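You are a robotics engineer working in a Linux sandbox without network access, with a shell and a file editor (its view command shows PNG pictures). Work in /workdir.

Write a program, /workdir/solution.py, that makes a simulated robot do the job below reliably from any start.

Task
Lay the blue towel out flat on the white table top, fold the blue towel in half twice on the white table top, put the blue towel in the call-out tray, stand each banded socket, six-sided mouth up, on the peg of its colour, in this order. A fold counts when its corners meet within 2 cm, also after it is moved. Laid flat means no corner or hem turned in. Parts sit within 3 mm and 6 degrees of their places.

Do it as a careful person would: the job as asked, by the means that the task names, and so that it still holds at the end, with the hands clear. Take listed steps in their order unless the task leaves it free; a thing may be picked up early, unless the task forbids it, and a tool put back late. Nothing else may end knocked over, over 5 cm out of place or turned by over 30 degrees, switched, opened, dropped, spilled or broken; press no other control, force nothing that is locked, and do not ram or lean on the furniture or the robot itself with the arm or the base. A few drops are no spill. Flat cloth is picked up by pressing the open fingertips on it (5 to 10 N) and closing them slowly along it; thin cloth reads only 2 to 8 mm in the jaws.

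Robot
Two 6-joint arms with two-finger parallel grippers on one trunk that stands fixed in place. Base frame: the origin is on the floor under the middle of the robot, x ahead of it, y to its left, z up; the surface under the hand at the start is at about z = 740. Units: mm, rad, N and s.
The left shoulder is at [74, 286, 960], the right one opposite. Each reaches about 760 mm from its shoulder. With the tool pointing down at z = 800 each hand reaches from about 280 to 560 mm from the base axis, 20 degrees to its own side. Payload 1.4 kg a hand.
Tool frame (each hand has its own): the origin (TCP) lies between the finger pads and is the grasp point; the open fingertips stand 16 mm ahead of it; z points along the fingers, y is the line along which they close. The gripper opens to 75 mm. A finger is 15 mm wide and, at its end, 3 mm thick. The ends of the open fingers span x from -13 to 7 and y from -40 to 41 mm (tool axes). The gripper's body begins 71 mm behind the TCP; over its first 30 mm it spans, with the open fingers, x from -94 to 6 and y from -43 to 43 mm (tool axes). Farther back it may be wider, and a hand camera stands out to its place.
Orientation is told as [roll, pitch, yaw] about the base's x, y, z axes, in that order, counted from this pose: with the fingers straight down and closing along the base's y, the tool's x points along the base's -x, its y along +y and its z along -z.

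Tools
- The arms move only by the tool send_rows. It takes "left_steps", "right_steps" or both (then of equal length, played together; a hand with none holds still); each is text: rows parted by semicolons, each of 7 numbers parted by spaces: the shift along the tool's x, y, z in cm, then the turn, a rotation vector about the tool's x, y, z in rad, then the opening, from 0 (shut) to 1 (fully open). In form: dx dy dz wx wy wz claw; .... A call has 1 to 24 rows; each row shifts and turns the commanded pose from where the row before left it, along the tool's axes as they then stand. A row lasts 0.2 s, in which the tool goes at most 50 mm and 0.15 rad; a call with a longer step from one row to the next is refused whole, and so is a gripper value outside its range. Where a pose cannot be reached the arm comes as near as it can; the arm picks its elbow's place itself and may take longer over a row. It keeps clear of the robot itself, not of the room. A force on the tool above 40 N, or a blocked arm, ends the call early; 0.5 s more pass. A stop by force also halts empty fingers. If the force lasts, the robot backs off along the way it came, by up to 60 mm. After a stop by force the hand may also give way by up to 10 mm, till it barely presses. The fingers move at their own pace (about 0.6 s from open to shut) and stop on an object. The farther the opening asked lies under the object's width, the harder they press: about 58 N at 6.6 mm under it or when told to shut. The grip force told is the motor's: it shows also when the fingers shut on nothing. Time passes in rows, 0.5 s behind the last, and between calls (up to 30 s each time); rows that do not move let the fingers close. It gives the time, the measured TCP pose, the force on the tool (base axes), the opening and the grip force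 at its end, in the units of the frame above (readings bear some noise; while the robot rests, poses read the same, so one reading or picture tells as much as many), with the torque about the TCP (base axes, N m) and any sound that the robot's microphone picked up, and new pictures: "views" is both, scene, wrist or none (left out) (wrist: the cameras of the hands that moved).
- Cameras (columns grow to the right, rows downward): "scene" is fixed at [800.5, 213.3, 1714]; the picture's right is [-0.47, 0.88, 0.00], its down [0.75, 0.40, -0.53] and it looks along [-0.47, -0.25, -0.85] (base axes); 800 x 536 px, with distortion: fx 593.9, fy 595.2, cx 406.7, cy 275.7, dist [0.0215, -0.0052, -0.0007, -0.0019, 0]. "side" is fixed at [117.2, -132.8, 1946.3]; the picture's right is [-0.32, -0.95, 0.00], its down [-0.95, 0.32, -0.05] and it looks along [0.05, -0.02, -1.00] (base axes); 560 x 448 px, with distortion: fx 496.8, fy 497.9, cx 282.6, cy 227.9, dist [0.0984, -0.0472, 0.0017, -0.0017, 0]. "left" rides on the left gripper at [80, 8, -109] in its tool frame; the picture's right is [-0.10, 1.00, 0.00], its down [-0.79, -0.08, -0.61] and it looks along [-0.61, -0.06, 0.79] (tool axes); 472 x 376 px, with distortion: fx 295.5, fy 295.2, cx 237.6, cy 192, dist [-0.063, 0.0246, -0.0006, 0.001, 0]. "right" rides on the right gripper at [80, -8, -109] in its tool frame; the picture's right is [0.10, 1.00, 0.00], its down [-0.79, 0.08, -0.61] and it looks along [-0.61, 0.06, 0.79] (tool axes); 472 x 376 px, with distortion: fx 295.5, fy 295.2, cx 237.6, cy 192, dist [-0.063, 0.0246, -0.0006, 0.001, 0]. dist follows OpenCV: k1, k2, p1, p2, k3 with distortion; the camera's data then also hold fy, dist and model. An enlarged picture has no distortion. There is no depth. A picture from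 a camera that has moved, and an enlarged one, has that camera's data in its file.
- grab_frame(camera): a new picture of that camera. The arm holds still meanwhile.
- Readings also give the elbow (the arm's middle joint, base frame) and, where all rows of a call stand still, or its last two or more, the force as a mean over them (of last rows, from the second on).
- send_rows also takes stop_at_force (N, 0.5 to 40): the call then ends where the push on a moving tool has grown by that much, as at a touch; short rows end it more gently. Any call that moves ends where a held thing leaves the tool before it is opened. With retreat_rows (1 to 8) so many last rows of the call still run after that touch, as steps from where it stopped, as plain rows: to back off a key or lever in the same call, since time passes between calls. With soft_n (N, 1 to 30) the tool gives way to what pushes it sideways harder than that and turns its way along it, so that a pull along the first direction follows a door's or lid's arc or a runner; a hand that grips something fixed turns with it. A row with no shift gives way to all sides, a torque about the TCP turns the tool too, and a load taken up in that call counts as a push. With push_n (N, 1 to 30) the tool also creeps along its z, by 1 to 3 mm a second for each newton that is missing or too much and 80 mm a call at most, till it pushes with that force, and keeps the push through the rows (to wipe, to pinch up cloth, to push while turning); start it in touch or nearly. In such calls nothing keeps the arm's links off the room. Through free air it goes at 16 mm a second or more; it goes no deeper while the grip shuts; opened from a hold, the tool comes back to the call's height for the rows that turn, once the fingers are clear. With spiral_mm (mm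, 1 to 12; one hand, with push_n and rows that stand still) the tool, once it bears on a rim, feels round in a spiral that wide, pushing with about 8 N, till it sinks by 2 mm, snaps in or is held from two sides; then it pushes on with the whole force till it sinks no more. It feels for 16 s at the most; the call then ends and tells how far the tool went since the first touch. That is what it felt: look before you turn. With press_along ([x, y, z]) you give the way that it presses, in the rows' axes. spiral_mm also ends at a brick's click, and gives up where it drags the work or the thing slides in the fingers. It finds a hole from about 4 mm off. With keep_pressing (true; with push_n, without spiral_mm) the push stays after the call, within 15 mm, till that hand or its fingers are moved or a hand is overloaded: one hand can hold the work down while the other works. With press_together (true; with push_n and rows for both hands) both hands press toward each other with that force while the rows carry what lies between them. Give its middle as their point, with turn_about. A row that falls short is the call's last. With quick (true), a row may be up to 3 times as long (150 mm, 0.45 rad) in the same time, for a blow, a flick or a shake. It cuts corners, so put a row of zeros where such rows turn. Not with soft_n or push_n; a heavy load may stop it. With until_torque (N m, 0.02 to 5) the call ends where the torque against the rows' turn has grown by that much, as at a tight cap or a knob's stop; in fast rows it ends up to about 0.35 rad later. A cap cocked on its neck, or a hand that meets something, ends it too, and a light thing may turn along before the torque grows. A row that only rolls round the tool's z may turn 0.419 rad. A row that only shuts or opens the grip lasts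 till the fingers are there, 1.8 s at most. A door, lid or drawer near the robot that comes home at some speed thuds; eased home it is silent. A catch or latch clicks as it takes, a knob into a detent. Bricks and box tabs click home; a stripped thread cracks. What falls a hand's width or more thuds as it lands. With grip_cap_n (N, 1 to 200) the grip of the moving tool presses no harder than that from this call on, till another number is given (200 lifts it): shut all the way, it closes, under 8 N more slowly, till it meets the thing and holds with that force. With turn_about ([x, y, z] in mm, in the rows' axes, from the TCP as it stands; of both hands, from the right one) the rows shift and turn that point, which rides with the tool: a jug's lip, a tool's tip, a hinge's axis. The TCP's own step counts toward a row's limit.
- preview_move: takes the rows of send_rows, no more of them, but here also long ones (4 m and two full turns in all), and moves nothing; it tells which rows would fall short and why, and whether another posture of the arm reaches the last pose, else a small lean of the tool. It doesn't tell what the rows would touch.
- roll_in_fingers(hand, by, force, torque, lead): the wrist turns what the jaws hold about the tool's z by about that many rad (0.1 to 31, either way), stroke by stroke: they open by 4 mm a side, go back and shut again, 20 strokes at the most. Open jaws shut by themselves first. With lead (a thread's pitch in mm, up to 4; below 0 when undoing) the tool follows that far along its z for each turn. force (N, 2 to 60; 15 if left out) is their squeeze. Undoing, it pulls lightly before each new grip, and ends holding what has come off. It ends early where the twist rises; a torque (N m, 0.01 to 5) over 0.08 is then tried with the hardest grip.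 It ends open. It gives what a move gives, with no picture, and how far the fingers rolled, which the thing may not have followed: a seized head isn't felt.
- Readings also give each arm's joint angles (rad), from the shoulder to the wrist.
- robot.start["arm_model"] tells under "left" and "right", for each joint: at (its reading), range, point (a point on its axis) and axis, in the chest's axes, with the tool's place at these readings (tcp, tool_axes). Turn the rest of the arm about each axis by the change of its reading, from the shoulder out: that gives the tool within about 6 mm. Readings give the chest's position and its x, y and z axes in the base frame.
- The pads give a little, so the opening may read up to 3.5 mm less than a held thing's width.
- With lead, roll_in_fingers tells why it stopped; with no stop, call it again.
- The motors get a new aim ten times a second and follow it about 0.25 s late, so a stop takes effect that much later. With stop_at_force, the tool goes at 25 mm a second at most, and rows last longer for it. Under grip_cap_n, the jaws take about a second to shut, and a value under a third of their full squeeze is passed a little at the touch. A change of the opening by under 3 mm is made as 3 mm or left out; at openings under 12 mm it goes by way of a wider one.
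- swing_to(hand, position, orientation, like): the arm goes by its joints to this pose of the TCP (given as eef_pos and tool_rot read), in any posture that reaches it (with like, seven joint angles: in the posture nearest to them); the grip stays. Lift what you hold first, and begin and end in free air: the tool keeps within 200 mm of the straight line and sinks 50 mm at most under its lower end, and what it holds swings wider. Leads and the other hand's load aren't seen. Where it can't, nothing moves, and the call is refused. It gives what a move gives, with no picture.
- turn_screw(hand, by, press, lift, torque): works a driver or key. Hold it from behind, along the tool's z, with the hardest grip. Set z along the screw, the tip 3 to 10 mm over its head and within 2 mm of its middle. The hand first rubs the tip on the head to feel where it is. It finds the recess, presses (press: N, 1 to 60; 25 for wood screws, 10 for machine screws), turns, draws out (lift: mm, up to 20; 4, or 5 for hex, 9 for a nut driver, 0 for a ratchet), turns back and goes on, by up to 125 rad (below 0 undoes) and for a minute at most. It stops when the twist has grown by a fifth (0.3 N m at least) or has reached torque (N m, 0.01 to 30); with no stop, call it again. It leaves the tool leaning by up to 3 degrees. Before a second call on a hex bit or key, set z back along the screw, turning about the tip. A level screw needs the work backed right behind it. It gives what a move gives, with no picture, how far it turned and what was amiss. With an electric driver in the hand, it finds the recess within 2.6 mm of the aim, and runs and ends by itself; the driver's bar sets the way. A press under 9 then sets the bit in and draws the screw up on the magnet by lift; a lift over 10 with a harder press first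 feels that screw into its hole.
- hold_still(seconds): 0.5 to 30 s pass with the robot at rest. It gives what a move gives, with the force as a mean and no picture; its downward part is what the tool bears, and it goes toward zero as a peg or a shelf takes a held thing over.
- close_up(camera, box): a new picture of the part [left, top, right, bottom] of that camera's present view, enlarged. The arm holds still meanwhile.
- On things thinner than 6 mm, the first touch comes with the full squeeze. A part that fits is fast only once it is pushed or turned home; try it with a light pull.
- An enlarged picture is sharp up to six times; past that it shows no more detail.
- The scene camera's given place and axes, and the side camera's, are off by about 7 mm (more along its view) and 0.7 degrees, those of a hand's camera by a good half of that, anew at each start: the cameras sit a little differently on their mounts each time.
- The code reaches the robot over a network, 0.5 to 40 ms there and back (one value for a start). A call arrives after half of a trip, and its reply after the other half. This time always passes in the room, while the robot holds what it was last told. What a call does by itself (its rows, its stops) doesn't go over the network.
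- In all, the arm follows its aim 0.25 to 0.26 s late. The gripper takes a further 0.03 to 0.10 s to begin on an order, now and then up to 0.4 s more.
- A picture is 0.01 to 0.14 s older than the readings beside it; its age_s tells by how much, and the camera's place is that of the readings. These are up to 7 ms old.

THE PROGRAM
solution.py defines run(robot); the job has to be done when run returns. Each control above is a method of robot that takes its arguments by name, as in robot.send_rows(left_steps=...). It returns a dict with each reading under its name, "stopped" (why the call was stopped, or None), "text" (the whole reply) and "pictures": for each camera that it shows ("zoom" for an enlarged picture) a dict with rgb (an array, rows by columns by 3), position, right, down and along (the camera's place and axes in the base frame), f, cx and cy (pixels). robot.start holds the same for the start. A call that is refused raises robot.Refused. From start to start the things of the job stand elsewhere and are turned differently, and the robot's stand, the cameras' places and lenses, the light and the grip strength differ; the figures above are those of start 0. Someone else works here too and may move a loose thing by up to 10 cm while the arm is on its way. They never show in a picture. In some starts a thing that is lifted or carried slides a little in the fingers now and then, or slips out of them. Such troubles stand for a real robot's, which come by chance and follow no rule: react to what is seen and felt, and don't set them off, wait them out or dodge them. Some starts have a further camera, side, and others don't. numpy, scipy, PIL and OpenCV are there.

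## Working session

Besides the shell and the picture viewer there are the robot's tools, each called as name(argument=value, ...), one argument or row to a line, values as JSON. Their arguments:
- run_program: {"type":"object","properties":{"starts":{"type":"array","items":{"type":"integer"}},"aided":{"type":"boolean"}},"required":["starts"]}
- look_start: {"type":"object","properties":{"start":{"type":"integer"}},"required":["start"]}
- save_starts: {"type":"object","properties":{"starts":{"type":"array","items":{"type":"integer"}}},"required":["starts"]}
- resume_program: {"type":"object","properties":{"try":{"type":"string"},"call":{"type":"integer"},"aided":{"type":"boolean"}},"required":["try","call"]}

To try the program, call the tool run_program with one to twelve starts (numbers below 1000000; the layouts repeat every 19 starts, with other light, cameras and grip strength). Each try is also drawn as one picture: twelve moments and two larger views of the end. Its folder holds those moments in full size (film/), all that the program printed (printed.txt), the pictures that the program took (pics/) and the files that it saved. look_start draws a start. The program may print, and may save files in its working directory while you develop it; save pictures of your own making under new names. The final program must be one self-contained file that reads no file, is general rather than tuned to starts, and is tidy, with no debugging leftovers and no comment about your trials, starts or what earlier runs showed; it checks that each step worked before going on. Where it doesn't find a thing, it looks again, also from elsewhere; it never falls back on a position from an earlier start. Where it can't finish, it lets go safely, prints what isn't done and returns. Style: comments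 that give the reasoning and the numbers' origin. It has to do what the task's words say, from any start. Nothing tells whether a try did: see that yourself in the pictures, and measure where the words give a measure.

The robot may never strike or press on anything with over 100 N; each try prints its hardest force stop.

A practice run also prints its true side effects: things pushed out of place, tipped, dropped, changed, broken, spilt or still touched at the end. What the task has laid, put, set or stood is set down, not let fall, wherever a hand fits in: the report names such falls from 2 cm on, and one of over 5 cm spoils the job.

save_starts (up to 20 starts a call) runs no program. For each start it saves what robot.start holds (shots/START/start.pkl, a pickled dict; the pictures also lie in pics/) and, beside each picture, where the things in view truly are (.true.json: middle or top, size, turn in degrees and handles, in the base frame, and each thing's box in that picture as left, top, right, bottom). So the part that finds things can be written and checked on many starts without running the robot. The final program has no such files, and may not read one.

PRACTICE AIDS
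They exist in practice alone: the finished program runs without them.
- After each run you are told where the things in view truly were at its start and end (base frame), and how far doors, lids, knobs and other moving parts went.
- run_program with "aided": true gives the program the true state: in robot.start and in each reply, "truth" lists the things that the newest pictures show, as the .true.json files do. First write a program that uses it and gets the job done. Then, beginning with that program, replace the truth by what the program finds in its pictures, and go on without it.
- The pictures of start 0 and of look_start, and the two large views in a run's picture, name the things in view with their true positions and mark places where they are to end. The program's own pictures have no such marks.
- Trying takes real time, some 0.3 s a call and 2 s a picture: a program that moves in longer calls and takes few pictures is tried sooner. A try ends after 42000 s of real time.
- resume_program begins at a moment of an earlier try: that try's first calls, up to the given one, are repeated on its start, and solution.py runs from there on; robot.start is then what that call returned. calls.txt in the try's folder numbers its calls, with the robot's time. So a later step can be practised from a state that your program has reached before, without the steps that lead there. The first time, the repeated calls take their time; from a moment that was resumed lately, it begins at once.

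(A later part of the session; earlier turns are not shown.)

```bash
cd /workdir; diff -r tmp/src_159 src; cat src/80_job.py; cat dev/debug.py
```

```text
diff -r tmp/src_159/50_outline.py src/50_outline.py
131a132,147
>     def inner_hem(self, corner, way, inward):
>         """How far inside a packet's corner the innermost straight line starts that runs about along `way`: the hem of
>         a top layer that falls short. The picture's grain reaches five times its median along a line, a hem nine times or more."""
>         along, across = np.arange(25.0, 115), np.arange(0, 100, 0.5)
>         height = self.view.p[2] - CLOTH_Z  # in the bay, the lowest layer lies 3 mm over the outline's plane and the top one 8 mm
>         start = at_height(self.view.p + (corner - self.view.p) * (height - 3) / height, CLOTH_Z + 8)
>         lines = []
>         for slant in np.arange(-0.15, 0.26, 0.015):
>             points = start + along[:, None, None] * (way + slant * inward) + across[:, None] * inward
>             light = np.log(10 + np.nan_to_num(self.view.sample(points))).mean(-1)
>             detail = ndimage.gaussian_filter(light, 2, order=(0, 2)) * (self.depth(points) > 9)
>             lines.append(np.abs(np.median(detail.reshape(5, -1, len(across)).mean(1), 0)))
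>         plainest, grain = np.max(lines, 0), np.median(np.array(lines)[:, across > 30])
>         peaks = (plainest == ndimage.maximum_filter1d(plainest, 37)) & (plainest > 7.5 * grain) & (across < 60)
>         return max(across[peaks], default=0.0)
> 
diff -r tmp/src_159/60_towel.py src/60_towel.py
137,138c137,139
<     def pinch_corners(self, grips):
<         """Takes the cloth at corners: {hand: (aim, spot, axes)}. Where layers lie on each other, it takes a wider and firmer pinch."""
---
>     def pinch_corners(self, grips, from_hem=0.0):
>         """Takes the cloth at corners, {hand: (aim, spot, axes)}, with the ridge at least `from_hem` inside the outline.
>         Where layers lie on each other, it takes a wider and firmer pinch."""
142c143
<                 poses[hand] = self.aim_at_corner(hand, *grips[hand], opening, inset)
---
>                 poses[hand] = self.aim_at_corner(hand, *grips[hand], max(opening, 2 * (from_hem - inset - 1.5)), inset)
diff -r tmp/src_159/62_lay.py src/62_lay.py
11a12
> RIDGE_INSET = 42.0  # from the long hem; the towel bends about every 21 mm, and a hem that ends up in the jaws lands turned under
34c35
<         while not self.shop.out_of_time(0.7):  # the rest of the time is for folding and for the sockets
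---
>         while not self.shop.out_of_time(0.85):  # the rest of the time is for folding and for the sockets
62c63
<                 span = self.pinch_corners({hand: grip[1:] for hand, grip in zip(HANDS, grips)}) \
---
>                 span = self.pinch_corners({hand: grip[1:] for hand, grip in zip(HANDS, grips)}, RIDGE_INSET) \
diff -r tmp/src_159/64_fold.py src/64_fold.py
303c303,304
<         self.shop.follow_tray()
---
>         """The grip on the spine can draw the top layer back without changing the outline, so closer views must show its hems in place."""
>         closer = self.outlines_in(self.shop.follow_tray(), 220)
307c308,311
<         return self.is_folded(outline, PACKET_IN_BAY, behind_rim=True) and beyond < 8
---
>         short = [close.inner_hem(box[2], unit(box[a] - box[2]), unit(box[b] - box[2])) for close in closer if close.view.shows(close.rim, 3).all()
>                  for box in [close.rectangle(self.along)] for a, b in ((1, 3), (3, 1))]
>         log('top short by', short)
>         return self.is_folded(outline, PACKET_IN_BAY, behind_rim=True) and beyond < 8 and max(short, default=0) < 22  # 20 mm and the blur
diff -r tmp/src_159/80_job.py src/80_job.py
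7c7
< TIME_LIMIT = 4200.0  # s; leaves room for many goes at laying the towel out, which take some two minutes each
---
> TIME_LIMIT = 10000.0  # s; leaves room for many goes at laying the towel out, which take some two minutes each
37c37
<         """Checks in the fixed cameras whether the tray has been moved, and notes its new place if so."""
---
>         """Checks in the fixed cameras whether the tray has been moved, and notes its new place if so. Returns the views."""
39,40c39,40
<         for name in self.rig.fixed:
<             view = self.rig.look_at(name, rail.place([(x, y, 0) for x in (-140, 120) for y in (-260, 260)]))
---
>         views = [self.rig.look_at(name, rail.place([(x, y, 0) for x in (-140, 120) for y in (-260, 260)])) for name in self.rig.fixed]
>         for view in views:
43c43
<             log('tray', name, '%.2f %.2f' % (score, fit), fmt(found.origin + shift - rail.origin, 1), '%.3f' % (found.yaw + turn - rail.yaw))
---
>             log('tray', '%.2f %.2f' % (score, fit), fmt(found.origin + shift - rail.origin, 1), '%.3f' % (found.yaw + turn - rail.yaw))
47a48
>         return views


# ----------------------------------------------------------------------------------------------
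# The job
# ----------------------------------------------------------------------------------------------

TIME_LIMIT = 10000.0  # s; leaves room for many goes at laying the towel out, which take some two minutes each


class Shop:
    """What is known of the workplace: the tray, the table's edge, the sockets and the towel's lane."""

    def __init__(self, rig, calibration):
        self.rig, self.rail = rig, calibration.rail
        self.edge = TableEdge(self.rail, [fitted for name, _, fitted, _ in calibration.sightings if name in HANDS]
                              + [self.rail.seen_from(view) for view in rig.fixed.values()])
        self.sockets = {}
        self.lane = None
        self.bay_filling = 0.0
        rig.ground = self.ground

    def gap(self, points, but=None):
        """Distance on the table to the tray or the nearest socket's side."""
        gaps = [self.rail.tray_gap(points)] + [dist(points, place) - 14 for k, place in self.sockets.items() if k != but]
        return np.min(gaps, 0)

    def ground(self, points):
        """Height of what stands near the points."""
        heights = [np.where(self.rail.tray_gap(points) < 25, RAIL_Z + PEG_HEIGHT - 1, TABLE_Z)]
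        heights += [np.where(dist(points, place) < 39, place[2] + HALF_LENGTH + 1, TABLE_Z) for place in self.sockets.values()]
        return np.max(heights, 0)

    def out_of_time(self, share=1.0):
        return self.rig.reply['clock'] > share * TIME_LIMIT

    def follow_tray(self):
        """Checks in the fixed cameras whether the tray has been moved, and notes its new place if so. Returns the views."""
        rail, fits = self.rail, []
        views = [self.rig.look_at(name, rail.place([(x, y, 0) for x in (-140, 120) for y in (-260, 260)])) for name in self.rig.fixed]
        for view in views:
            score, found = search_rail(view, rail.origin, 120, rail.yaw + np.radians(np.arange(-30, 31, 3)))
            fit, shift, turn = Sight(view, found.origin).fit_rail(found, found.origin, 200)
            log('tray', '%.2f %.2f' % (score, fit), fmt(found.origin + shift - rail.origin, 1), '%.3f' % (found.yaw + turn - rail.yaw))
            if score > 0.2 and fit > 0.2:
                fits.append((fit, Rail(*(found.origin + shift)[:2], found.yaw + turn)))
        if fits and all(dist(found.place(PEGS), rail.place(PEGS)).max() > 6 for _, found in fits):
            self.rail = max(fits, key=lambda fit: fit[0])[1]
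        return views

    def into_bay(self):
        """The bay's long axis, pointing away from the lane."""
        return self.rail.R[:, 1] * np.sign(self.rail.R[:, 1] @ (self.rail.origin - self.lane.place(0, TOWEL_LONG / 2)))

    def free_for_fingers(self, points):
        in_bay = (np.abs(self.rail.local(points) - BAY_CENTRE)[..., :2] < BAY_HALF - 15).all(-1)
        return in_bay | (self.gap(points) > 20) & (self.edge.depth(points) > 8) & (chest_gap(at_height(points, 800)) > 10)

    def bed(self, points):
        """Height of what a thing at the points rests on: the table, the rail, or the bay's floor and what is in it."""
        on_rail = self.rail.local(points)[..., 0] < BAY_CENTRE[0] - BAY_HALF[0]
        return np.where(self.rail.tray_gap(points) > 0, TABLE_Z, np.where(on_rail, RAIL_Z, TABLE_Z + 4 + self.bay_filling))


def clear_lane(shop, sockets):
    """Chooses the towel's lane, and moves aside the sockets that the towel would sweep over."""
    sockets.survey(range(9))
    shop.lane = lane = Lane(shop.rail, shop.edge, shop.sockets.values())
    corners = [lane.place(out, side) for out in (0, lane.depth - 30) for side in (0, TOWEL_DIAGONAL)]
    corners.append(shop.rail.place(BAY_CENTRE) - BAY_HALF[1] * shop.into_bay())
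    swept = cv2.convexHull(np.float32(np.vstack([Cloth(shop).survey()[0].rim, corners])[:, :2]))
    sockets.clear(lambda place, margin: -cv2.pointPolygonTest(swept, (float(place[0]), float(place[1])), True) < SOCKET_BERTH + margin)


def let_go_safely(rig):
    """Lowers whatever is still held till it rests, and takes the hands away."""
    for hand in HANDS:
        if rig.jaws[hand] == 0 and rig.opening(hand) > 0.7:
            rig.go(hand, at_height(rig.tip(hand), min(rig.tip(hand)[2], CARRY_Z + HALF_LENGTH)), speed=100)
            rig.set_jaws(hand, [0] * 20, push_n=2.0, press_along=(rig.axes(hand).T @ -UP).tolist())
            rig.set_jaws(hand, [PINCH_OPENING] * 3)
    rig.park()


def run(robot):
    rig = Rig(robot)
    undone = 'the towel is not folded in the tray, and the sockets are not on their pegs'
    try:
        calibration = Calibration(rig)
        calibration.run()
        shop = Shop(rig, calibration)
        sockets = Sockets(shop)
        clear_lane(shop, sockets)
        Towel(shop).fold_into_tray()
        undone, shop.bay_filling = 'not all sockets are on their pegs', 10.0
        missing = sockets.stand_all()
        print('Not done: no socket stands on the peg for ' + ', '.join(missing) if missing else 'The job is done.')
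    except (GiveUp, robot.Refused) as reason:
        print('Not done: %s (%s).' % (undone, reason))
    let_go_safely(rig)


# ---- dev only ----
import time, pickle
from itertools import islice
from scipy.optimize import linear_sum_assignment
np.set_printoptions(suppress=True, linewidth=200)
def fmt(a, n=0):
    a = np.round(np.asarray(a, float), n)
    return str((a.astype(int) if n == 0 else a).tolist()).replace(' ', '')
import builtins
_log = open('log.txt', 'w') if __name__ != 'offline' else None
def print(*a, loud=False, **k):
    builtins.print(*a, file=_log, flush=True, **k)
    if loud: builtins.print(*a, **k)
log = print
class Dbg:
    cal = None
    truth = {}; n = 0; verbose = True; views = []; t0 = time.time(); rig = None
_call = Rig.call
def _dcall(self, control, **a):
    t = time.time(); r = _call(self, control, **a); Dbg.n += 1; Dbg.rig = self
    for th in r.get('truth') or []:
        Dbg.truth[th['name'] + ('_bay' if th['name'] == 'call-out tray' and 'top' in th else '')] = th
    if control == 'send_rows' and (Dbg.verbose or r['stopped']):
        hs = [h for h in HANDS if h + '_steps' in a]
        print('  #%d t%.0f' % (Dbg.n, r['clock']), 'r%d' % (a[hs[0] + '_steps'].count(';') + 1), ' | '.join('%s %s F%s o%.1f g%.0f' % (h[0], fmt(self.tip(h)), fmt(r[h + '_force']), r[h + '_opening'], r[h + '_gripper_force']) for h in hs), (r['stopped'] or '')[:110])
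    return r
Rig.call = _dcall
def _keep(f):
    def g(self, name, *a):
        v = f(self, name, *a)
        Dbg.views.append(dict(n=Dbg.n, name=name, p=v.p, R=v.R, pic={k: x for k, x in v.picture.items() if k != 'rgb'}, poses={h: self.pose(h) for h in HANDS}, truth=dict(Dbg.truth), corners=true_corners(False) if Dbg.cal and Dbg.cal.rail and 'call-out tray_bay' in Dbg.truth else None, opening={h: self.opening(h) for h in HANDS}))
        v.n = Dbg.n; cv2.imwrite('v%03d_%s.jpg' % (Dbg.n, name), v.rgb[..., ::-1], [cv2.IMWRITE_JPEG_QUALITY, 93, cv2.IMWRITE_JPEG_SAMPLING_FACTOR, cv2.IMWRITE_JPEG_SAMPLING_FACTOR_444])
        pickle.dump(Dbg.views, open('views.pkl', 'wb'))
        return v
    return g
Rig.look = _keep(Rig.look); Rig.look_at = _keep(Rig.look_at)
def true_corners(show=True):
    t = Dbg.truth.get('blue towel')
    if t is None: return None
    c = mine(t['own_corners'])
    if show: print('     towel', fmt(c), t['lies_open'], 'top', t['top_z'], 'apart', fmt(sorted(np.linalg.norm(c[i] - c[j]) for i in range(4) for j in range(i)), 0)[1:-1].split(',')[1::4])
    return c
def mine(p):
    T = Dbg.truth['call-out tray_bay']; Q = rot([0, 0, np.radians(T['yaw'] + 90)])
    return Dbg.cal.rail.place((np.asarray(p, float) - T['top']) @ Q + BAY_CENTRE)
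_ci = Calibration.__init__
def _dci(self, rig):
    _ci(self, rig); Dbg.cal = self
    for th in rig.robot.start.get('truth') or []:
        Dbg.truth[th['name'] + ('_bay' if th['name'] == 'call-out tray' and 'top' in th else '')] = th
Calibration.__init__ = _dci
def save_state(rig, cal, **more):
    pickle.dump(dict(arms={h: (a.error, a.mount) for h, a in rig.arms.items()}, fixed={n: (v.picture, v.p, v.R) for n, v in rig.fixed.items()},
        lenses={n: v.picture for n, v in rig.lenses.items()}, rail=(*cal.rail.origin[:2], cal.rail.yaw), truth=Dbg.truth, **more), open('state.pkl', 'wb'))
def load_state(robot, path, n=0):
    s = pickle.load(open(path, 'rb'))
    rig = Rig.__new__(Rig); rig.robot = robot; rig.reply = robot.start; rig.arms = {}; rig.at_rest = False
    for h in HANDS:
        a = Arm.__new__(Arm); a.hand = h; a.error, a.mount = s['arms'][h]; rig.arms[h] = a
    rig.fixed = {n: View(*v) for n, v in s['fixed'].items()}; rig.lenses = {n: View(p) for n, p in s['lenses'].items()}
    if 'left_opening' in robot.start:
        rig.jaws = {h: 0.0 if robot.start[h + '_gripper_force'] > 3 else min(75.0, robot.start[h + '_opening']) for h in HANDS}
    Dbg.truth.update(s.get('truth', {})); cal = Calibration(rig); cal.rail = Rail(*s['rail']); Dbg.n = n; Dbg.rig = rig
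    pickle.dump(s, open('state.pkl', 'wb'))
    return rig, cal, s
def restore(robot):
    """Claims the first queued experiment whose moment matches the clock."""
    import glob, os
    for f in sorted(glob.glob('/workdir/tmp/queue/*.pkl')):
        q = pickle.load(open(f, 'rb'))
        t = float(open('/workdir/runs/%s/calls.txt' % q['run']).read().split('\n')[q['call'] - 1].split()[1])
        if abs(t - robot.start['clock']) < 0.11:
            try: os.rename(f, f + '.done')
            except OSError: continue
            break
    else: raise SystemExit('nothing queued')
    rig, cal, s = load_state(robot, '/workdir/runs/%s/state.pkl' % q['run'], q['call'])
    shop = Shop.__new__(Shop); shop.rig, shop.rail = rig, cal.rail; rig.ground = shop.ground
    shop.edge = TableEdge.__new__(TableEdge); vars(shop.edge).update(s['edge'])
    shop.lane = Lane.__new__(Lane); vars(shop.lane).update(s['lane']); shop.sockets = {COLOURS.index(k) if isinstance(k, str) else k: p for k, p in s['sockets'].items()}; shop.bay_filling = 0.0
    print('EXP', q, loud=True); Q.update(q)
    return rig, shop, q
def true_sockets(): return {COLOURS.index(k.split()[0]): mine(t['centre']) for k, t in Dbg.truth.items() if 'socket' in k}
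def check_sockets(s):
    if not Dbg.truth: return
    T = true_sockets()
    print('   err', ' '.join('%s %s t%d' % (COLOURS[k][:3], fmt(s.places[k] - T[k]) if k in s.places else 'MISSING', Dbg.truth[COLOURS[k] + ' banded socket']['tilt']) for k in T if k not in s.places or np.linalg.norm(s.places[k] - T[k]) > 5 or Dbg.truth[COLOURS[k] + ' banded socket']['tilt'] > 5))
def check_one(k, centre):
    if Dbg.truth: print('   true', fmt(true_sockets()[k] - centre, 1), 't%d' % Dbg.truth[COLOURS[k] + ' banded socket']['tilt'], '#%d' % Dbg.n)
def check_held(k, move):
    if Dbg.truth: print('   would end off by', fmt(true_sockets()[k] + move - Dbg.cal.rail.place(PEGS[k]) - 15 * UP, 1))
_sv = Cloth.survey
def _dsv(self, **k):
    o = _sv(self, **k); print('survey at', Dbg.n, len(o)); true_corners(); return o
Cloth.survey = _dsv
Q = {}
def snap(t, what, bed=None):
    rig = t.rig; c = np.mean([rig.tip(h) for h in HANDS if t.holds(h)] or [t.middle], 0)
    rig.look_at('scene', [at_height(c, z) + (x, y, 0) for x in (-150, 150) for y in (-200, 200) for z in (740, 880)])
    Dbg.bed = bed = bed or getattr(Dbg, 'bed', None); c = true_corners(False)
    if bed is None or c is None: print('SNAP', what, Dbg.n, end=''); return true_corners()
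    A = np.array([bed.along, bed.out, UP]); f = lambda p: fmt((p - bed.corner) @ A.T)
    print('SNAP', what, Dbg.n, f(c), ' '.join('%s%s o%.1f' % (h[0], f(rig.tip(h)), rig.opening(h)) for h in HANDS if dist(rig.tip(h), rig.parked(h)[0]) > 40), 'gap %.0f' % rig.arm_gap({}), loud=Q.get('loud', False))
def guarded(f):
    import traceback
    def g(robot):
        try: f(robot)
        except Exception: traceback.print_exc(file=_log); print('CRASH', ' '.join(traceback.format_exc().split('\n')[-5:])[-300:], loud=True)
    return g
def metrics(what, t):
    c = true_corners(False)
    if c is None: return print('RES %-6s' % what, 't%.0f #%d' % (t.rig.reply['clock'], Dbg.n), loud=True)
    D = np.linalg.norm(c[:, None] - c, axis=-1)
    print('RES %-6s' % what, 't%.0f #%d' % (t.rig.reply['clock'], Dbg.n), 'open', Dbg.truth['blue towel']['lies_open'], 'd01 %.0f d23 %.0f d03 %.0f d12 %.0f d02 %.0f d13 %.0f' % (D[0, 1], D[2, 3], D[0, 3], D[1, 2], D[0, 2], D[1, 3]))
    return D
def fold_data(t, state):
    metrics('state%d' % state, t); rig = t.rig
    if state >= 2 and Dbg.truth and Q.get('data'):
        for name in rig.fixed: rig.look_at(name, [t.middle + (x, y, 0) for x in (-150, 150) for y in (-150, 150)])
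        c = true_corners(False)
        if np.ptp(c, axis=0).max() < 60:
            c = c.mean(0); hand = min(HANDS, key=lambda h: dist(c, SHOULDER[h])); yaw = heading(c - SHOULDER[hand])
            rig.move({hand: rig.way_to(hand, *rig.within_reach(hand, c + 90 * UP + 20 * toward(yaw), aim(yaw, 0.3)))}, speed=240, rest=1)
            rig.look_at(hand, c + 60 * BOX); rig.park()
        print('fold data till', Dbg.n)

_mosaic = mosaic
def mosaic(plan, pieces):
    v = _mosaic(plan, pieces); cv2.imwrite('m%04d.jpg' % Dbg.n, np.nan_to_num(v.rgb)[..., ::-1].astype(np.uint8)); return v
```

```bash
cd /workdir; ./build.sh; cd dev; python3 smoke.py; cat z5.py; cat ../src/62_lay.py
```

```text
never used: [] lines 2883 longest 163
undefined ['a', 'b', 'k', 'way', 'x', 'xs', 'y', 'ys', 'z', 'zs']
attrs []
reached first call
from z3 import *
import os, re
def measure(v, bay, along):
    o = Outline(v, bay, 220, lambda p: np.abs((p - bay) @ np.cross(UP, along)) > 104)
    if not o.found: return 'none'
    box = o.rectangle(along); out = []
    for a, b in ((1, 3), (3, 1)):
        r = o.inner_hem(box[2], unit(box[a] - box[2]), unit(box[b] - box[2]), (21, 60))
        L, ac = core.Q['lines']; g = np.median(L[:, (ac > 30) & (ac < 100)]); pr = L.max(0) / g
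        sel = (ac > 11) & (ac < 60); k = pr[sel].argmax(); sel2 = (ac > 21) & (ac < 60)
        out.append('%4.1f@%2.0f(%4.1f@%2.0f)' % (r, ac[sel2][pr[sel2].argmax()], pr[sel][k], ac[sel][k]))
    return ' '.join(out)
def geometry(c):
    m = c.mean(0)
    if m[0] > 600: return np.array([678., -70 if m[1] > -225 else -141, 742]), unit(np.array([-1., -1, 0]))
    return np.array([479., 380 if m[1] > 100 else 80, 742]), np.array([0, -1., 0])
def truth(c, along):
    uv = c @ np.array([along, np.cross(UP, along)]).T; top = c[:, 2].argmax()
    return 'spread %2.0f top %-8s' % (np.linalg.norm(c[:, None] - c, axis=-1).max(), fmt(uv.max(0) - uv[top]))
def old(run):
    out = []
    for l in open('/workdir/runs/%s/log.txt' % run):
        if l.startswith('     towel'): c = np.array(eval(l.split()[1]), float)
        if l.startswith('RES state3'):
            n = int(re.search(r'#(\d+)', l).group(1)); bay, along = geometry(c); vs = []
            for d in pickle.load(open('/workdir/runs/%s/views.pkl' % run, 'rb')):
                f = glob.glob('/workdir/runs/%s/v%03d_%s.*g' % (run, d['n'], d['name']))
                if n < d['n'] <= n + 3 and f and d['name'] in ('scene', 'side') and len(vs) < 2: vs.append(View(dict(d['pic'], rgb=cv2.imread(f[0])[..., ::-1].copy()), d['p'], d['R']))
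            if vs: out.append('%-14s %s %s' % (run, truth(c, along), ' | '.join(measure(v, bay, along) for v in vs)))
    return out
C = {300:[[530,242,752],[530,247,746],[496,245,750],[528,243,745]],301:[[558,-28,750],[555,-26,748],[562,-25,747],[559,-25,745]],302:[[576,-23,745],[573,-22,748],[573,-38,749],[572,-30,759]],303:[[529,261,751],[525,254,751],[530,246,751],[526,246,748]],305:[[538,-25,750],[516,-53,750],[538,-55,748],[537,-54,745]],307:[[657,-179,750],[656,-179,748],[657,-178,746],[656,-178,745]],309:[[663,-261,751],[663,-262,745],[666,-263,763],[667,-264,752]],310:[[542,257,750],[539,259,748],[536,252,752],[532,254,750]]}
def new(s):
    c = np.array(C[s], float); bay, along = geometry(c); Z = zooms('/workdir/runs/159_start%d' % s)[-14:]
    for i, (n, t, f) in enumerate(Z):
        v = view_of(f); p = np.nan_to_num(v.sample(bay[None]))[0]
        if p[2] > 1.2 * p[1]: break
    n = Z[i + 1][0]
    return ['159:%-10d %s %s' % (s, truth(c, along), ' | '.join(measure(view_of('/workdir/runs/159_start%d/pics/%03d_zoom.png' % (s, k)), bay, along) for k in (n - 1, n)))]
if __name__ == '__main__':
    runs = [d.split('/')[-2] for d in sorted(glob.glob('/workdir/runs/1[0-5][0-9]_start*/views.pkl')) if os.path.exists(d[:-9] + 'log.txt')]
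    with Pool(2) as p:
        for l in p.map(new, list(C), 1) + p.map(old, runs, 1):
            for a in l: print(a)


# ----------------------------------------------------------------------------------------------
# Laying the towel out flat
# ----------------------------------------------------------------------------------------------

BITE = 18.0      # how far over its tip a hanging corner is taken
JAMMED = 8.0     # the jaws read no more than this on thin cloth (task)
TIP_Z = 1030.0   # just over the shoulders, where level fingers reach freely
HANG_Z = 1500.0  # from here the longest hang ends at TIP_Z
GRIP_INSET = 19.0  # from a side hem to the middle of the pinch
RIDGE_INSET = 42.0  # from the long hem; the towel bends about every 21 mm, and a hem that ends up in the jaws lands turned under
LONGEST_HEM_SPAN = TOWEL_LONG - 4  # hands that stand farther apart hold a diagonal
CURLED, TURNED_IN = 8.0, 12.5  # by how much a corner falls short of the hems' crossing; the least that folds over is 15 mm
SLACK = np.array([13.0, 10.0, 13.0, 10.0])  # by how much the flat towel's sides may be short; a hem that is turned in takes 15 mm or more
DROP = TOWEL_SHORT - HELD  # how far the towel hangs under a pinched long hem


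class Laying(Cloth):
    """Hangs the towel from a long hem and draws it onto the table, till it lies flat.

    What hung lowest comes to lie cleanly. So the towel is first drawn outward, which leaves
    clean corners on the near side, and then by those toward the robot.
    """

    def __init__(self, shop):
        super().__init__(shop)
        self.known_corner, self.missed_corners = None, []
        self.random = np.random.default_rng(0)  # varies the choice of corner, so that a failure is not repeated

    def lay_out(self, anew):
        """Returns the flat towel's outline. With `anew`, it is not left as it lies even if that is flat."""
        lane, tries, last, tucked = self.lane, 0, None, False
        patience, least_slack, pressed = 3, np.inf, np.inf  # pressed: how blunt the corners were when they were last opened
        while not self.shop.out_of_time(0.85):  # the rest of the time is for folding and for the sockets
            outlines = self.survey()
            outline, area = outlines[0], outlines[0].area / TOWEL_AREA
            box, short_by, blunt = self.flaws(outline)
            face_up = self.right_side_up(outlines)
            keep, anew = face_up and not anew, False
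            log('flat? short by %s area %.3f blunt %s turn %s' % (fmt(short_by), area, fmt(blunt), not keep))
            if keep and self.is_flat(outline, TURNED_IN if pressed < np.inf else CURLED):
                return outline
            if area > 0.86 and short_by.max() < 58 and blunt.max() < 28:
                patience, least_slack = patience - (short_by.sum() > least_slack - 4), min(short_by.sum(), least_slack)
                if patience > 0 and (short_by >= SLACK).any():
                    self.spread_ridge(outlines, (short_by - SLACK).argmax(), short_by.max())
                    continue
                # This is also done before the towel is turned over, since a corner that curls up now would then be tucked under.
                if CURLED <= blunt.max() < pressed - 3:
                    for k in np.flatnonzero(blunt >= CURLED):
                        self.open_corner(outline, box[k], unit(unit(box[k] - box[k - 1]) + unit(box[k] - box[k - 3])))
                    pressed = blunt.max()
                    continue
                tucked = face_up and blunt.max() >= CURLED  # such a corner can be opened only from the other side
            ends = [outline.extreme(-lane.out + way * lane.side) for way in (-1, 1)]
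            open_enough = (area > 0.55 and dist(*ends) > 0.72 * TOWEL_LONG
                           or last == 'outward' and area > 0.45 and dist(*ends) > 0.88 * TOWEL_LONG)
            grips = [self.plan_pinch(outline, hand, end, heading(ends[1] - ends[0])) for hand, end in zip(HANDS, ends)] \
                if open_enough and tries < 3 else [None]
            if all(grips):
                log('near hem', fmt(ends), '%.0f' % dist(*ends), last)
                span = self.pinch_corners({hand: grip[1:] for hand, grip in zip(HANDS, grips)}, RIDGE_INSET) \
                    and self.hang(DROP + 70, taut=abs(dist(*ends) - TOWEL_LONG) < 8)
                whole_hem = span and abs(span + 2 * GRIP_INSET - TOWEL_LONG) < 25
                tries += 0.3 if whole_hem else 1
                inward = whole_hem and last == 'outward' and (face_up or tucked)
            else:
                tries, inward = 0, False
                span = self.take_any_corner(outlines) and self.take_lowest_corner() and self.take_long_hem()
            last, patience, least_slack, pressed = 'inward' if inward else 'outward', 3, np.inf, np.inf
            log('LAY', last, span)
            if not (span and (self.lay_inward(span) if inward else self.lay_outward(span))):
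                last = None
                self.put_down()
        raise GiveUp('the towel would not lie flat')

    def right_side_up(self, outlines):
        """The two corners that the weave's ribs cut across curl once they have been creased, and neither should be
        the near left one, which ends on top of the packet. When time gets short, either side will do."""
        twill = sum(outline.twill(self.lane.side) for outline in outlines)
        log('diagonals %.1f' % twill)
        return twill > 0 or self.shop.out_of_time(0.65)

    def flaws(self, outline):
        """The corners from the near left on, how short the sides are and how blunt the corners.
        A hem turned in makes a side short, a corner turned in leaves it blunt."""
        box = outline.rectangle(self.lane.side)
        return box, np.tile([TOWEL_LONG, TOWEL_SHORT], 2) - dist(box, np.roll(box, -1, 0)), dist(box[:, None], outline.rim).min(1)

    def is_flat(self, outline, bluntest=TURNED_IN):
        _, short_by, blunt = self.flaws(outline)
        between_corners = np.prod([TOWEL_LONG, TOWEL_SHORT] - short_by.reshape(2, 2).mean(0))
        return outline.area > 0.975 * min(between_corners + 1200, TOWEL_AREA) and -18 < short_by.min() and (short_by < SLACK).all() and blunt.max() < bluntest

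    def stroking_hand(self, points, headings):
        """The hand and the axes that follow the points on the table most uprightly, with the jaws closing along
        one of the headings, best the middle one. None if there are none."""
        choices = [(abs(lean) + abs(closing - np.median(headings)) / 2, hand, aim(yaw, lean)) for hand in HANDS for closing in headings
                   for yaw in (closing - np.pi / 2, closing + np.pi / 2)
                   for lean in [self.rig.least_lean(hand, [*points, points[0] + 100 * UP], yaw)] if lean is not None]
        return min(choices, key=lambda choice: choice[0])[1:] if choices and self.shop.free_for_fingers(np.array(points)).all() else None

    def open_corner(self, outline, corner, outward):
        """A corner that was creased stands up or lies over, and is stiffer than the towel's hold on the table.
        So one fingertip pins the towel while the other, a little higher, pushes the corner open and then presses it down."""
        rig, opening, last = self.rig, 42.0, corner - 9 * outward  # a corner that lies over reaches 35 mm in
        grip = self.stroking_hand([last - opening * outward, last - opening / 2 * outward], heading(outward) + np.arange(-0.6, 0.7, 0.3))
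        if grip is None:
            return
        hand, R = grip
        way = R[:, 1] * np.sign(R[:, 1] @ outward)
        exact = self.aim_at(outline, {hand: (last - opening * way, trailing(R, way, -0.13))}, 100)
        if exact and self.touch_down(exact, 0.0, PINCH_FORCE):
            self.slide_jaws([hand], opening, PINCH_FORCE, lambda before, after: np.r_[(after - before) * (way + 0.13 * UP) / 2, 0, 0, 0])
            snap(self, 'opened')
            rig.go(hand, rig.tip(hand) + 2 * UP, trailing(R, way, 0.1), speed=SLOW)
            rig.set_jaws(hand, [opening] * 10, **self.pressing([hand], PINCH_FORCE))
            snap(self, 'pressing')
            rig.shift(hand, 50 * UP, speed=120)
        log('pressed corner', hand, fmt(corner), fmt(way, 2), bool(exact))
        self.park([hand])

    def spread_ridge(self, outlines, side, slack):
        """A pinch can leave a ridge that is stiffer than the towel's hold on the table, so that no wiping opens it.
        The fingertips stand astride it at the side that it shortens, and part; the one on the larger piece stays at rest."""
        lane, outline, opening = self.lane, outlines[0], np.clip(FULL_OPENING - slack - 8, 44, 55)
        hems = [other.rectangle(self.lane.side)[[side, side - 3]] for other in outlines]
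        shares = np.linspace(0, 1, 300)
        share = shares[sum(other.roughness(a + shares[:, None] * (b - a)) for other, (a, b) in zip(outlines, hems)).argmax()]
        a, b = hems[0]
        way = unit(b - a) * np.sign(share - 0.5)
        spot = outline.pinch_spot(a + share * (b - a), aim(heading(way) + np.pi / 2), opening, 4, lambda points: np.ones(len(points), bool))
        grip = None if spot is None else self.stroking_hand([spot, spot + 0.7 * (FULL_OPENING - opening) * way], [heading(way)])
        log('SPREAD', side, '%.0f at %.2f' % (slack, share), fmt(spot), grip and grip[0])
        if grip is None:  # too near the chest
            room = lane.depth + 5 - ((outline.rim - lane.origin) @ lane.out).max()
            return self.draw(outline, outline.middle + 100 * lane.out, [min(room, 55) * lane.out + aside * lane.side for aside in (0, 12, 24)])
        exact = self.aim_at(outline, {grip[0]: (spot, grip[1])}, 100)
        if exact and self.touch_down(exact, opening, PINCH_FORCE):
            snap(self, 'astride')
            # Half of the jaws' stroke would keep that finger at rest, but the soft arm falls short of what it is told.
            self.slide_jaws(list(exact), FULL_OPENING, PINCH_FORCE, lambda before, after: np.r_[0.7 * (after - before) * way, 0, 0, 0])
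            snap(self, 'spread')
            self.rig.shift(grip[0], 50 * UP, speed=120)

    def draw(self, outline, spot, ways):
        """Draws the open towel by a spot near its leading hem, along the first of the ways that keeps it off tray and sockets."""
        way = next((way for way in ways if self.shop.gap(outline.rim + way).min() > 8), ways[-1])
        grip = self.stroking_hand([spot, spot + way], heading(self.lane.side) + np.arange(-1.5, 1.6, 0.5))
        exact = grip and self.aim_at(outline, {grip[0]: (spot, grip[1])}, 120)
        log('DRAW OUT', fmt(way), grip and grip[0], bool(exact))
        if exact and self.touch_down(exact, 0.0, WIPE_FORCE):
            step = np.r_[self.rig.axes(grip[0]).T @ way / 12 / 10, 0, 0, 0, 0]
            self.rig.send({grip[0]: [step] * 12}, **self.pressing(exact, WIPE_FORCE))
            self.rig.shift(grip[0], 50 * UP, speed=120)

    def likely_corners(self, outlines):
        """The first outline's corners. One that lies on the table is in the same place in all views."""
        corners = outlines[0].corners()
        for other in outlines[1:]:
            seconds = other.corners()
            for corner in corners:
                same = [c.trust for c in seconds if dist(c.point, corner.point) < 12]
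                corner.trust = (corner.trust + max(same, default=0.0)) / 2
        return corners

    def take_any_corner(self, outlines):
        """The right hand pinches what looks most like a corner; the nearer it is, the longer the towel hangs.
        Smooth cloth is preferred, as a pinch through folds keeps the towel bunched.

        What it cannot reach, the left hand takes, so as to put it down in the lane.
        """
        outline, corners = outlines[0], self.likely_corners(outlines)
        for hand in ('right', 'left'):
            choices = []
            for corner in corners:
                grip = self.plan_pinch(outline, hand, corner.point, heading(corner.point - outline.middle) + np.pi / 2)
                if grip:
                    known = self.known_corner is not None and dist(corner.point, self.known_corner) < 65
                    missed = sum(dist(corner.point, point) < 25 for point in self.missed_corners)
                    rough = min(outline.sharpest_line(grip[2], reach=45, inset=7, percent=97), 0.05)
                    worth = corner.trust + 0.3 * known - missed - 12 * rough + dist(corner.point, outline.middle) / 600 - grip[0] / 200
                    choices.append((worth + self.random.uniform(0, 0.2), corner.point, grip[1:]))
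            if choices:
                _, point, grip = max(choices, key=lambda choice: choice[0])
                taken = self.pinch_corners({hand: grip})
                self.known_corner, self.missed_corners = None, [] if taken else self.missed_corners + [point]
                return taken and hand == 'right'
        return False

    def hanging_place(self):
        """A spot over the lane that is far enough from both shoulders for level fingers."""
        spots = np.array([self.lane.place(out, side) for out in range(100, 300, 20) for side in range(0, 400, 20)])
        cost = (np.abs(dist(spots, SHOULDER['left']) - 590) + 2 * np.maximum(320 - dist(spots, SHOULDER['right']), 0)
                + 2 * np.maximum(dist(spots, SHOULDER['right']) - 400, 0) + np.maximum(150 - self.shop.gap(spots), 0))
        return spots[cost.argmin()]

    def take_lowest_corner(self):
        """Wherever the towel hangs from, its lowest point is a corner. The left hand takes that in the air."""
        rig, place = self.rig, self.hanging_place()
        facing = heading(place - SHOULDER['right'])
        clear = 200 if self.lane.gap(rig.tip('right')) < 30 else LONGEST_HANG
        if not self.carry({'right': [rig.within_reach('right', at_height(rig.tip('right'), TABLE_Z + clear), rig.axes('right')),
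                                     (at_height(place, max(1200, TABLE_Z + clear)), aim(facing, 1.1)), (at_height(place, HANG_Z), aim(facing, 1.95))]}, speed=200):
            return False
        yaw, lowest = heading(place - SHOULDER['left']), at_height(place, TIP_Z)
        for twist in (0.7, -0.7, 0.35, 0):
            rig.jaws['left'] = FULL_OPENING
            held, views = rig.tip('right'), []
            for turn, back in ((0, 220), (-0.6, 190), (0.5, 190), (0, 90)):
                lean = 1.5 if back > 100 else 1.6 + max(lowest[2] - 1020, 0) / 550
                R = aim(yaw + (-0.1 if turn > 0 else turn), lean)  # facing it from the right, the wrist would meet the post
                rig.move({'left': rig.way_to('left', lowest - back * aim(yaw + turn, lean)[:, 2], R)}, speed=240, rest=1)
                views.append(rig.look('left'))
                if turn >= 0:
                    lowest = lowest_point(views, held, lambda view, points: rig.clear_of_fingers('left', view, points))
                if not self.holds('right'):
                    return False
                too_high = 200 if lowest is None else min(lowest[2] - TIP_Z, 200)
                if too_high > 90 and held[2] > HANG_Z - 30:  # a short hang is lowered to the left hand
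                    self.carry({'right': [(held - too_high * UP, rig.axes('right'))]}, speed=150)
                    lowest = at_height(place, TIP_Z)
                    break
                if lowest is None:
                    return False
            else:
                log('lowest', fmt(lowest)); true_corners()
                rig.go('left', lowest + BITE * UP + 26 * R[:, 2], R, speed=100, rest=1)
                rig.set_jaws('left', [50, 25, 0, 0, 0])
                if self.holds('left') and rig.opening('left') < JAMMED:
                    return True
                # A corner that shows its face meets the jaws with its hems, and jams or springs out. So the towel is turned.
                rig.set_jaws('left', [FULL_OPENING] * 3)
                rig.shift('left', -160 * R[:, 2], speed=120)
                self.carry({'right': [(rig.tip('right'), aim(facing + twist, 1.95))]})
        return False

    def take_long_hem(self):
        """The left hand keeps its corner while the right one moves to the other end of its long hem.

        Held by a diagonal, the towel lies down as two triangles. The long hem must be the upper
        one's, since what lies on a hem stays draped over it when it is lifted; laying the towel
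        outward instead puts the other triangle on top. Returns the hands' span.
        """
        rig, lane = self.rig, self.lane
        span = self.hang(DROP + 100)
        for _ in range(3):
            # Under a diagonal the side corners hang 170 to 250 mm deep.
            if not (span and self.carry(self.hem_poses(span, [(lane.depth, 290), (lane.depth, 255), (lane.depth - 150, 170), (60, 30), (40, 20)]), speed=130)):
                return None
            self.middle = lane.place(TOWEL_SHORT / 2, span / 2)
            outline, corner = self.free_hem_end(rig.tip('right'))
            if corner is None and outline.area > 0.65 * TOWEL_AREA:  # it was the hem already
                return self.hang(DROP + 130)
            if corner is None and span > 330:
                if not (self.carry(self.hem_poses(span, [(60, 200), (15, 290)]), speed=170)
                        and self.carry(self.hem_poses(span, [(15, 255), (170, 165), (300, 30), (320, 20)],
                                                      [(15, 255), (110, 190), (150, 110), (150, 100)]), speed=130)):
                    return None
                released = rig.tip('right')
                self.let_go(['right'])
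                self.park(['right'])
                outline, corner = self.free_hem_end(released)
            else:
                self.let_go(['right'])
            grip = corner is not None and self.plan_pinch(outline, 'right', corner, heading(corner - rig.tip('left')))
            if not (grip and self.pinch_corners({'right': grip[1:]})):
                break
            span = self.hang(DROP + 130)
            if not span or span < LONGEST_HEM_SPAN:
                return span
        else:
            return None
        # The kept corner is a true one. Hung from that next time, the towel comes down by a diagonal.
        if self.carry({'left': rig.carry_poses('left', [lane.place(70, 0, 2 * SET_DOWN)], heading(lane.side))}, speed=100):
            self.known_corner = rig.tip('left')
            self.let_go(['left'])
        return None

    def free_hem_end(self, other):
        """An outline and a corner in it, away from the `other` one, from which a long hem runs uncovered to the left hand."""
        held = self.rig.tip('left')
        outlines = self.survey(park=False)
        choices = [(outline.hem_evidence(corner.point, held), corner.trust, outline, corner.point)
                   for outline in outlines for corner in outline.corners()
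                   if 0.75 < np.linalg.norm(corner.point - held) / TOWEL_LONG < 1.03 and dist(corner.point, other) > 150]
        log('hem ends', ' '.join('%s %.2f %.2f' % (fmt(c[3]), c[0], c[1]) for c in choices))
        choices = [choice for choice in choices if choice[0] > 0.5 and not choice[2].runs_under(choice[3], held)]
        return max(choices, key=lambda choice: choice[0] + choice[1] / 2)[2:] if choices else (outlines[0], None)

    def hang(self, up, taut=False):
        """Lifts the towel between the hands and pulls it taut. Returns their span, or None if it slipped."""
        rig = self.rig
        span = np.linalg.norm(rig.tip('right') - rig.tip('left')) - (0 if taut else 10)
        ends = self.hem_poses(span, [(150, up)])
        rise = max(TABLE_Z + 190 - min(rig.tip(hand)[2] for hand in HANDS), 0)
        if not self.carry({hand: [rig.within_reach(hand, rig.tip(hand) + rise * UP, rig.axes(hand))] + ends[hand] for hand in HANDS}, speed=170):
            return None
        if not all(rig.reached(hand, ends[hand][0][0]) for hand in HANDS) and not self.carry(ends):
            return None
        span = span if taut else self.stretch()
        log('span', span); rig.look('scene'); true_corners()
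        return span

    def stretch(self):
        """The right hand creeps away till the cloth is taut. The push is told beyond the joints'
        friction, which would set off a stop by force at once."""
        rig, span = self.rig, 0.0
        while all(map(self.holds, HANDS)):
            line = rig.tip('right') - rig.tip('left')
            if np.linalg.norm(line) < span + 12 or np.linalg.norm(line) > TOWEL_DIAGONAL:
                return np.linalg.norm(line) - 12  # this much the pull has stretched it
            span = np.linalg.norm(line)
            rig.set_jaws('right', [0] * 12, push_n=4.0, press_along=(rig.axes('right').T @ unit(line)).tolist())
        return None

    def lay_outward(self, span):
        """The lower hem meets the table on a gentle slope, which turns it backward wherever it hangs
        between 170 and 260 mm deep. How the held hem lands does not matter."""
        last = min(self.lane.depth - 40, 290)
        if not self.carry(self.hem_poses(span, [(10, 310), (10, 265), (145, 170), (last, 75), (last - 40, 20)]), speed=130):
            return False
        self.let_go(HANDS)
        self.middle = self.lane.place(TOWEL_SHORT / 2, span / 2)
        return True

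    def lay_inward(self, span):
        """Draws the towel toward the robot. The hem hangs over the pinch's ridge like a flap; sinking
        a little backward at the end turns it forward, under the leading fingertips."""
        first = self.lane.depth
        last = max(first - 290, 90)  # the near hem ends 90 mm nearer than this
        touch = first - last - 190  # the rest of the way lays the hanging length down
        way = [(first, DROP + 40), (first, DROP + 18), (first - touch, DROP - 30), (last + 40, 62), (last, 50)]
        if not self.carry(self.hem_poses(span, way), speed=130):
            return False
        snap(self, 'over')
        down = self.hem_poses(span, [(last + 15, SET_DOWN)])
        for hand, [(tip, R)] in down.items():  # the leading fingertip goes a little lower, so that it surely draws the hem
            lean = self.rig.least_lean(hand, [tip, tip - 50 * self.lane.out], yaw_of(R))
            down[hand] = [(tip, R if lean is None else trailing(aim(yaw_of(R), lean), -self.lane.out, 0.07))]
        if not self.carry(down, speed=SLOW):
            return False
        snap(self, 'down')
        # The fingertips press on the cloth and open, the trailing ones at rest; then they wipe the ridge flat.
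        opening = PINCH_OPENING + 8
        self.rig.set_jaws(HANDS, [0] * 8, **self.pressing(HANDS, WIPE_FORCE + 0.5))
        self.wipe([(opening / 16, 0, opening * k / 8) for k in range(1, 9)] + [(5, 1.5, opening)] * 8)
        self.middle = self.lane.place(TOWEL_SHORT / 2, span / 2)
        return True
```

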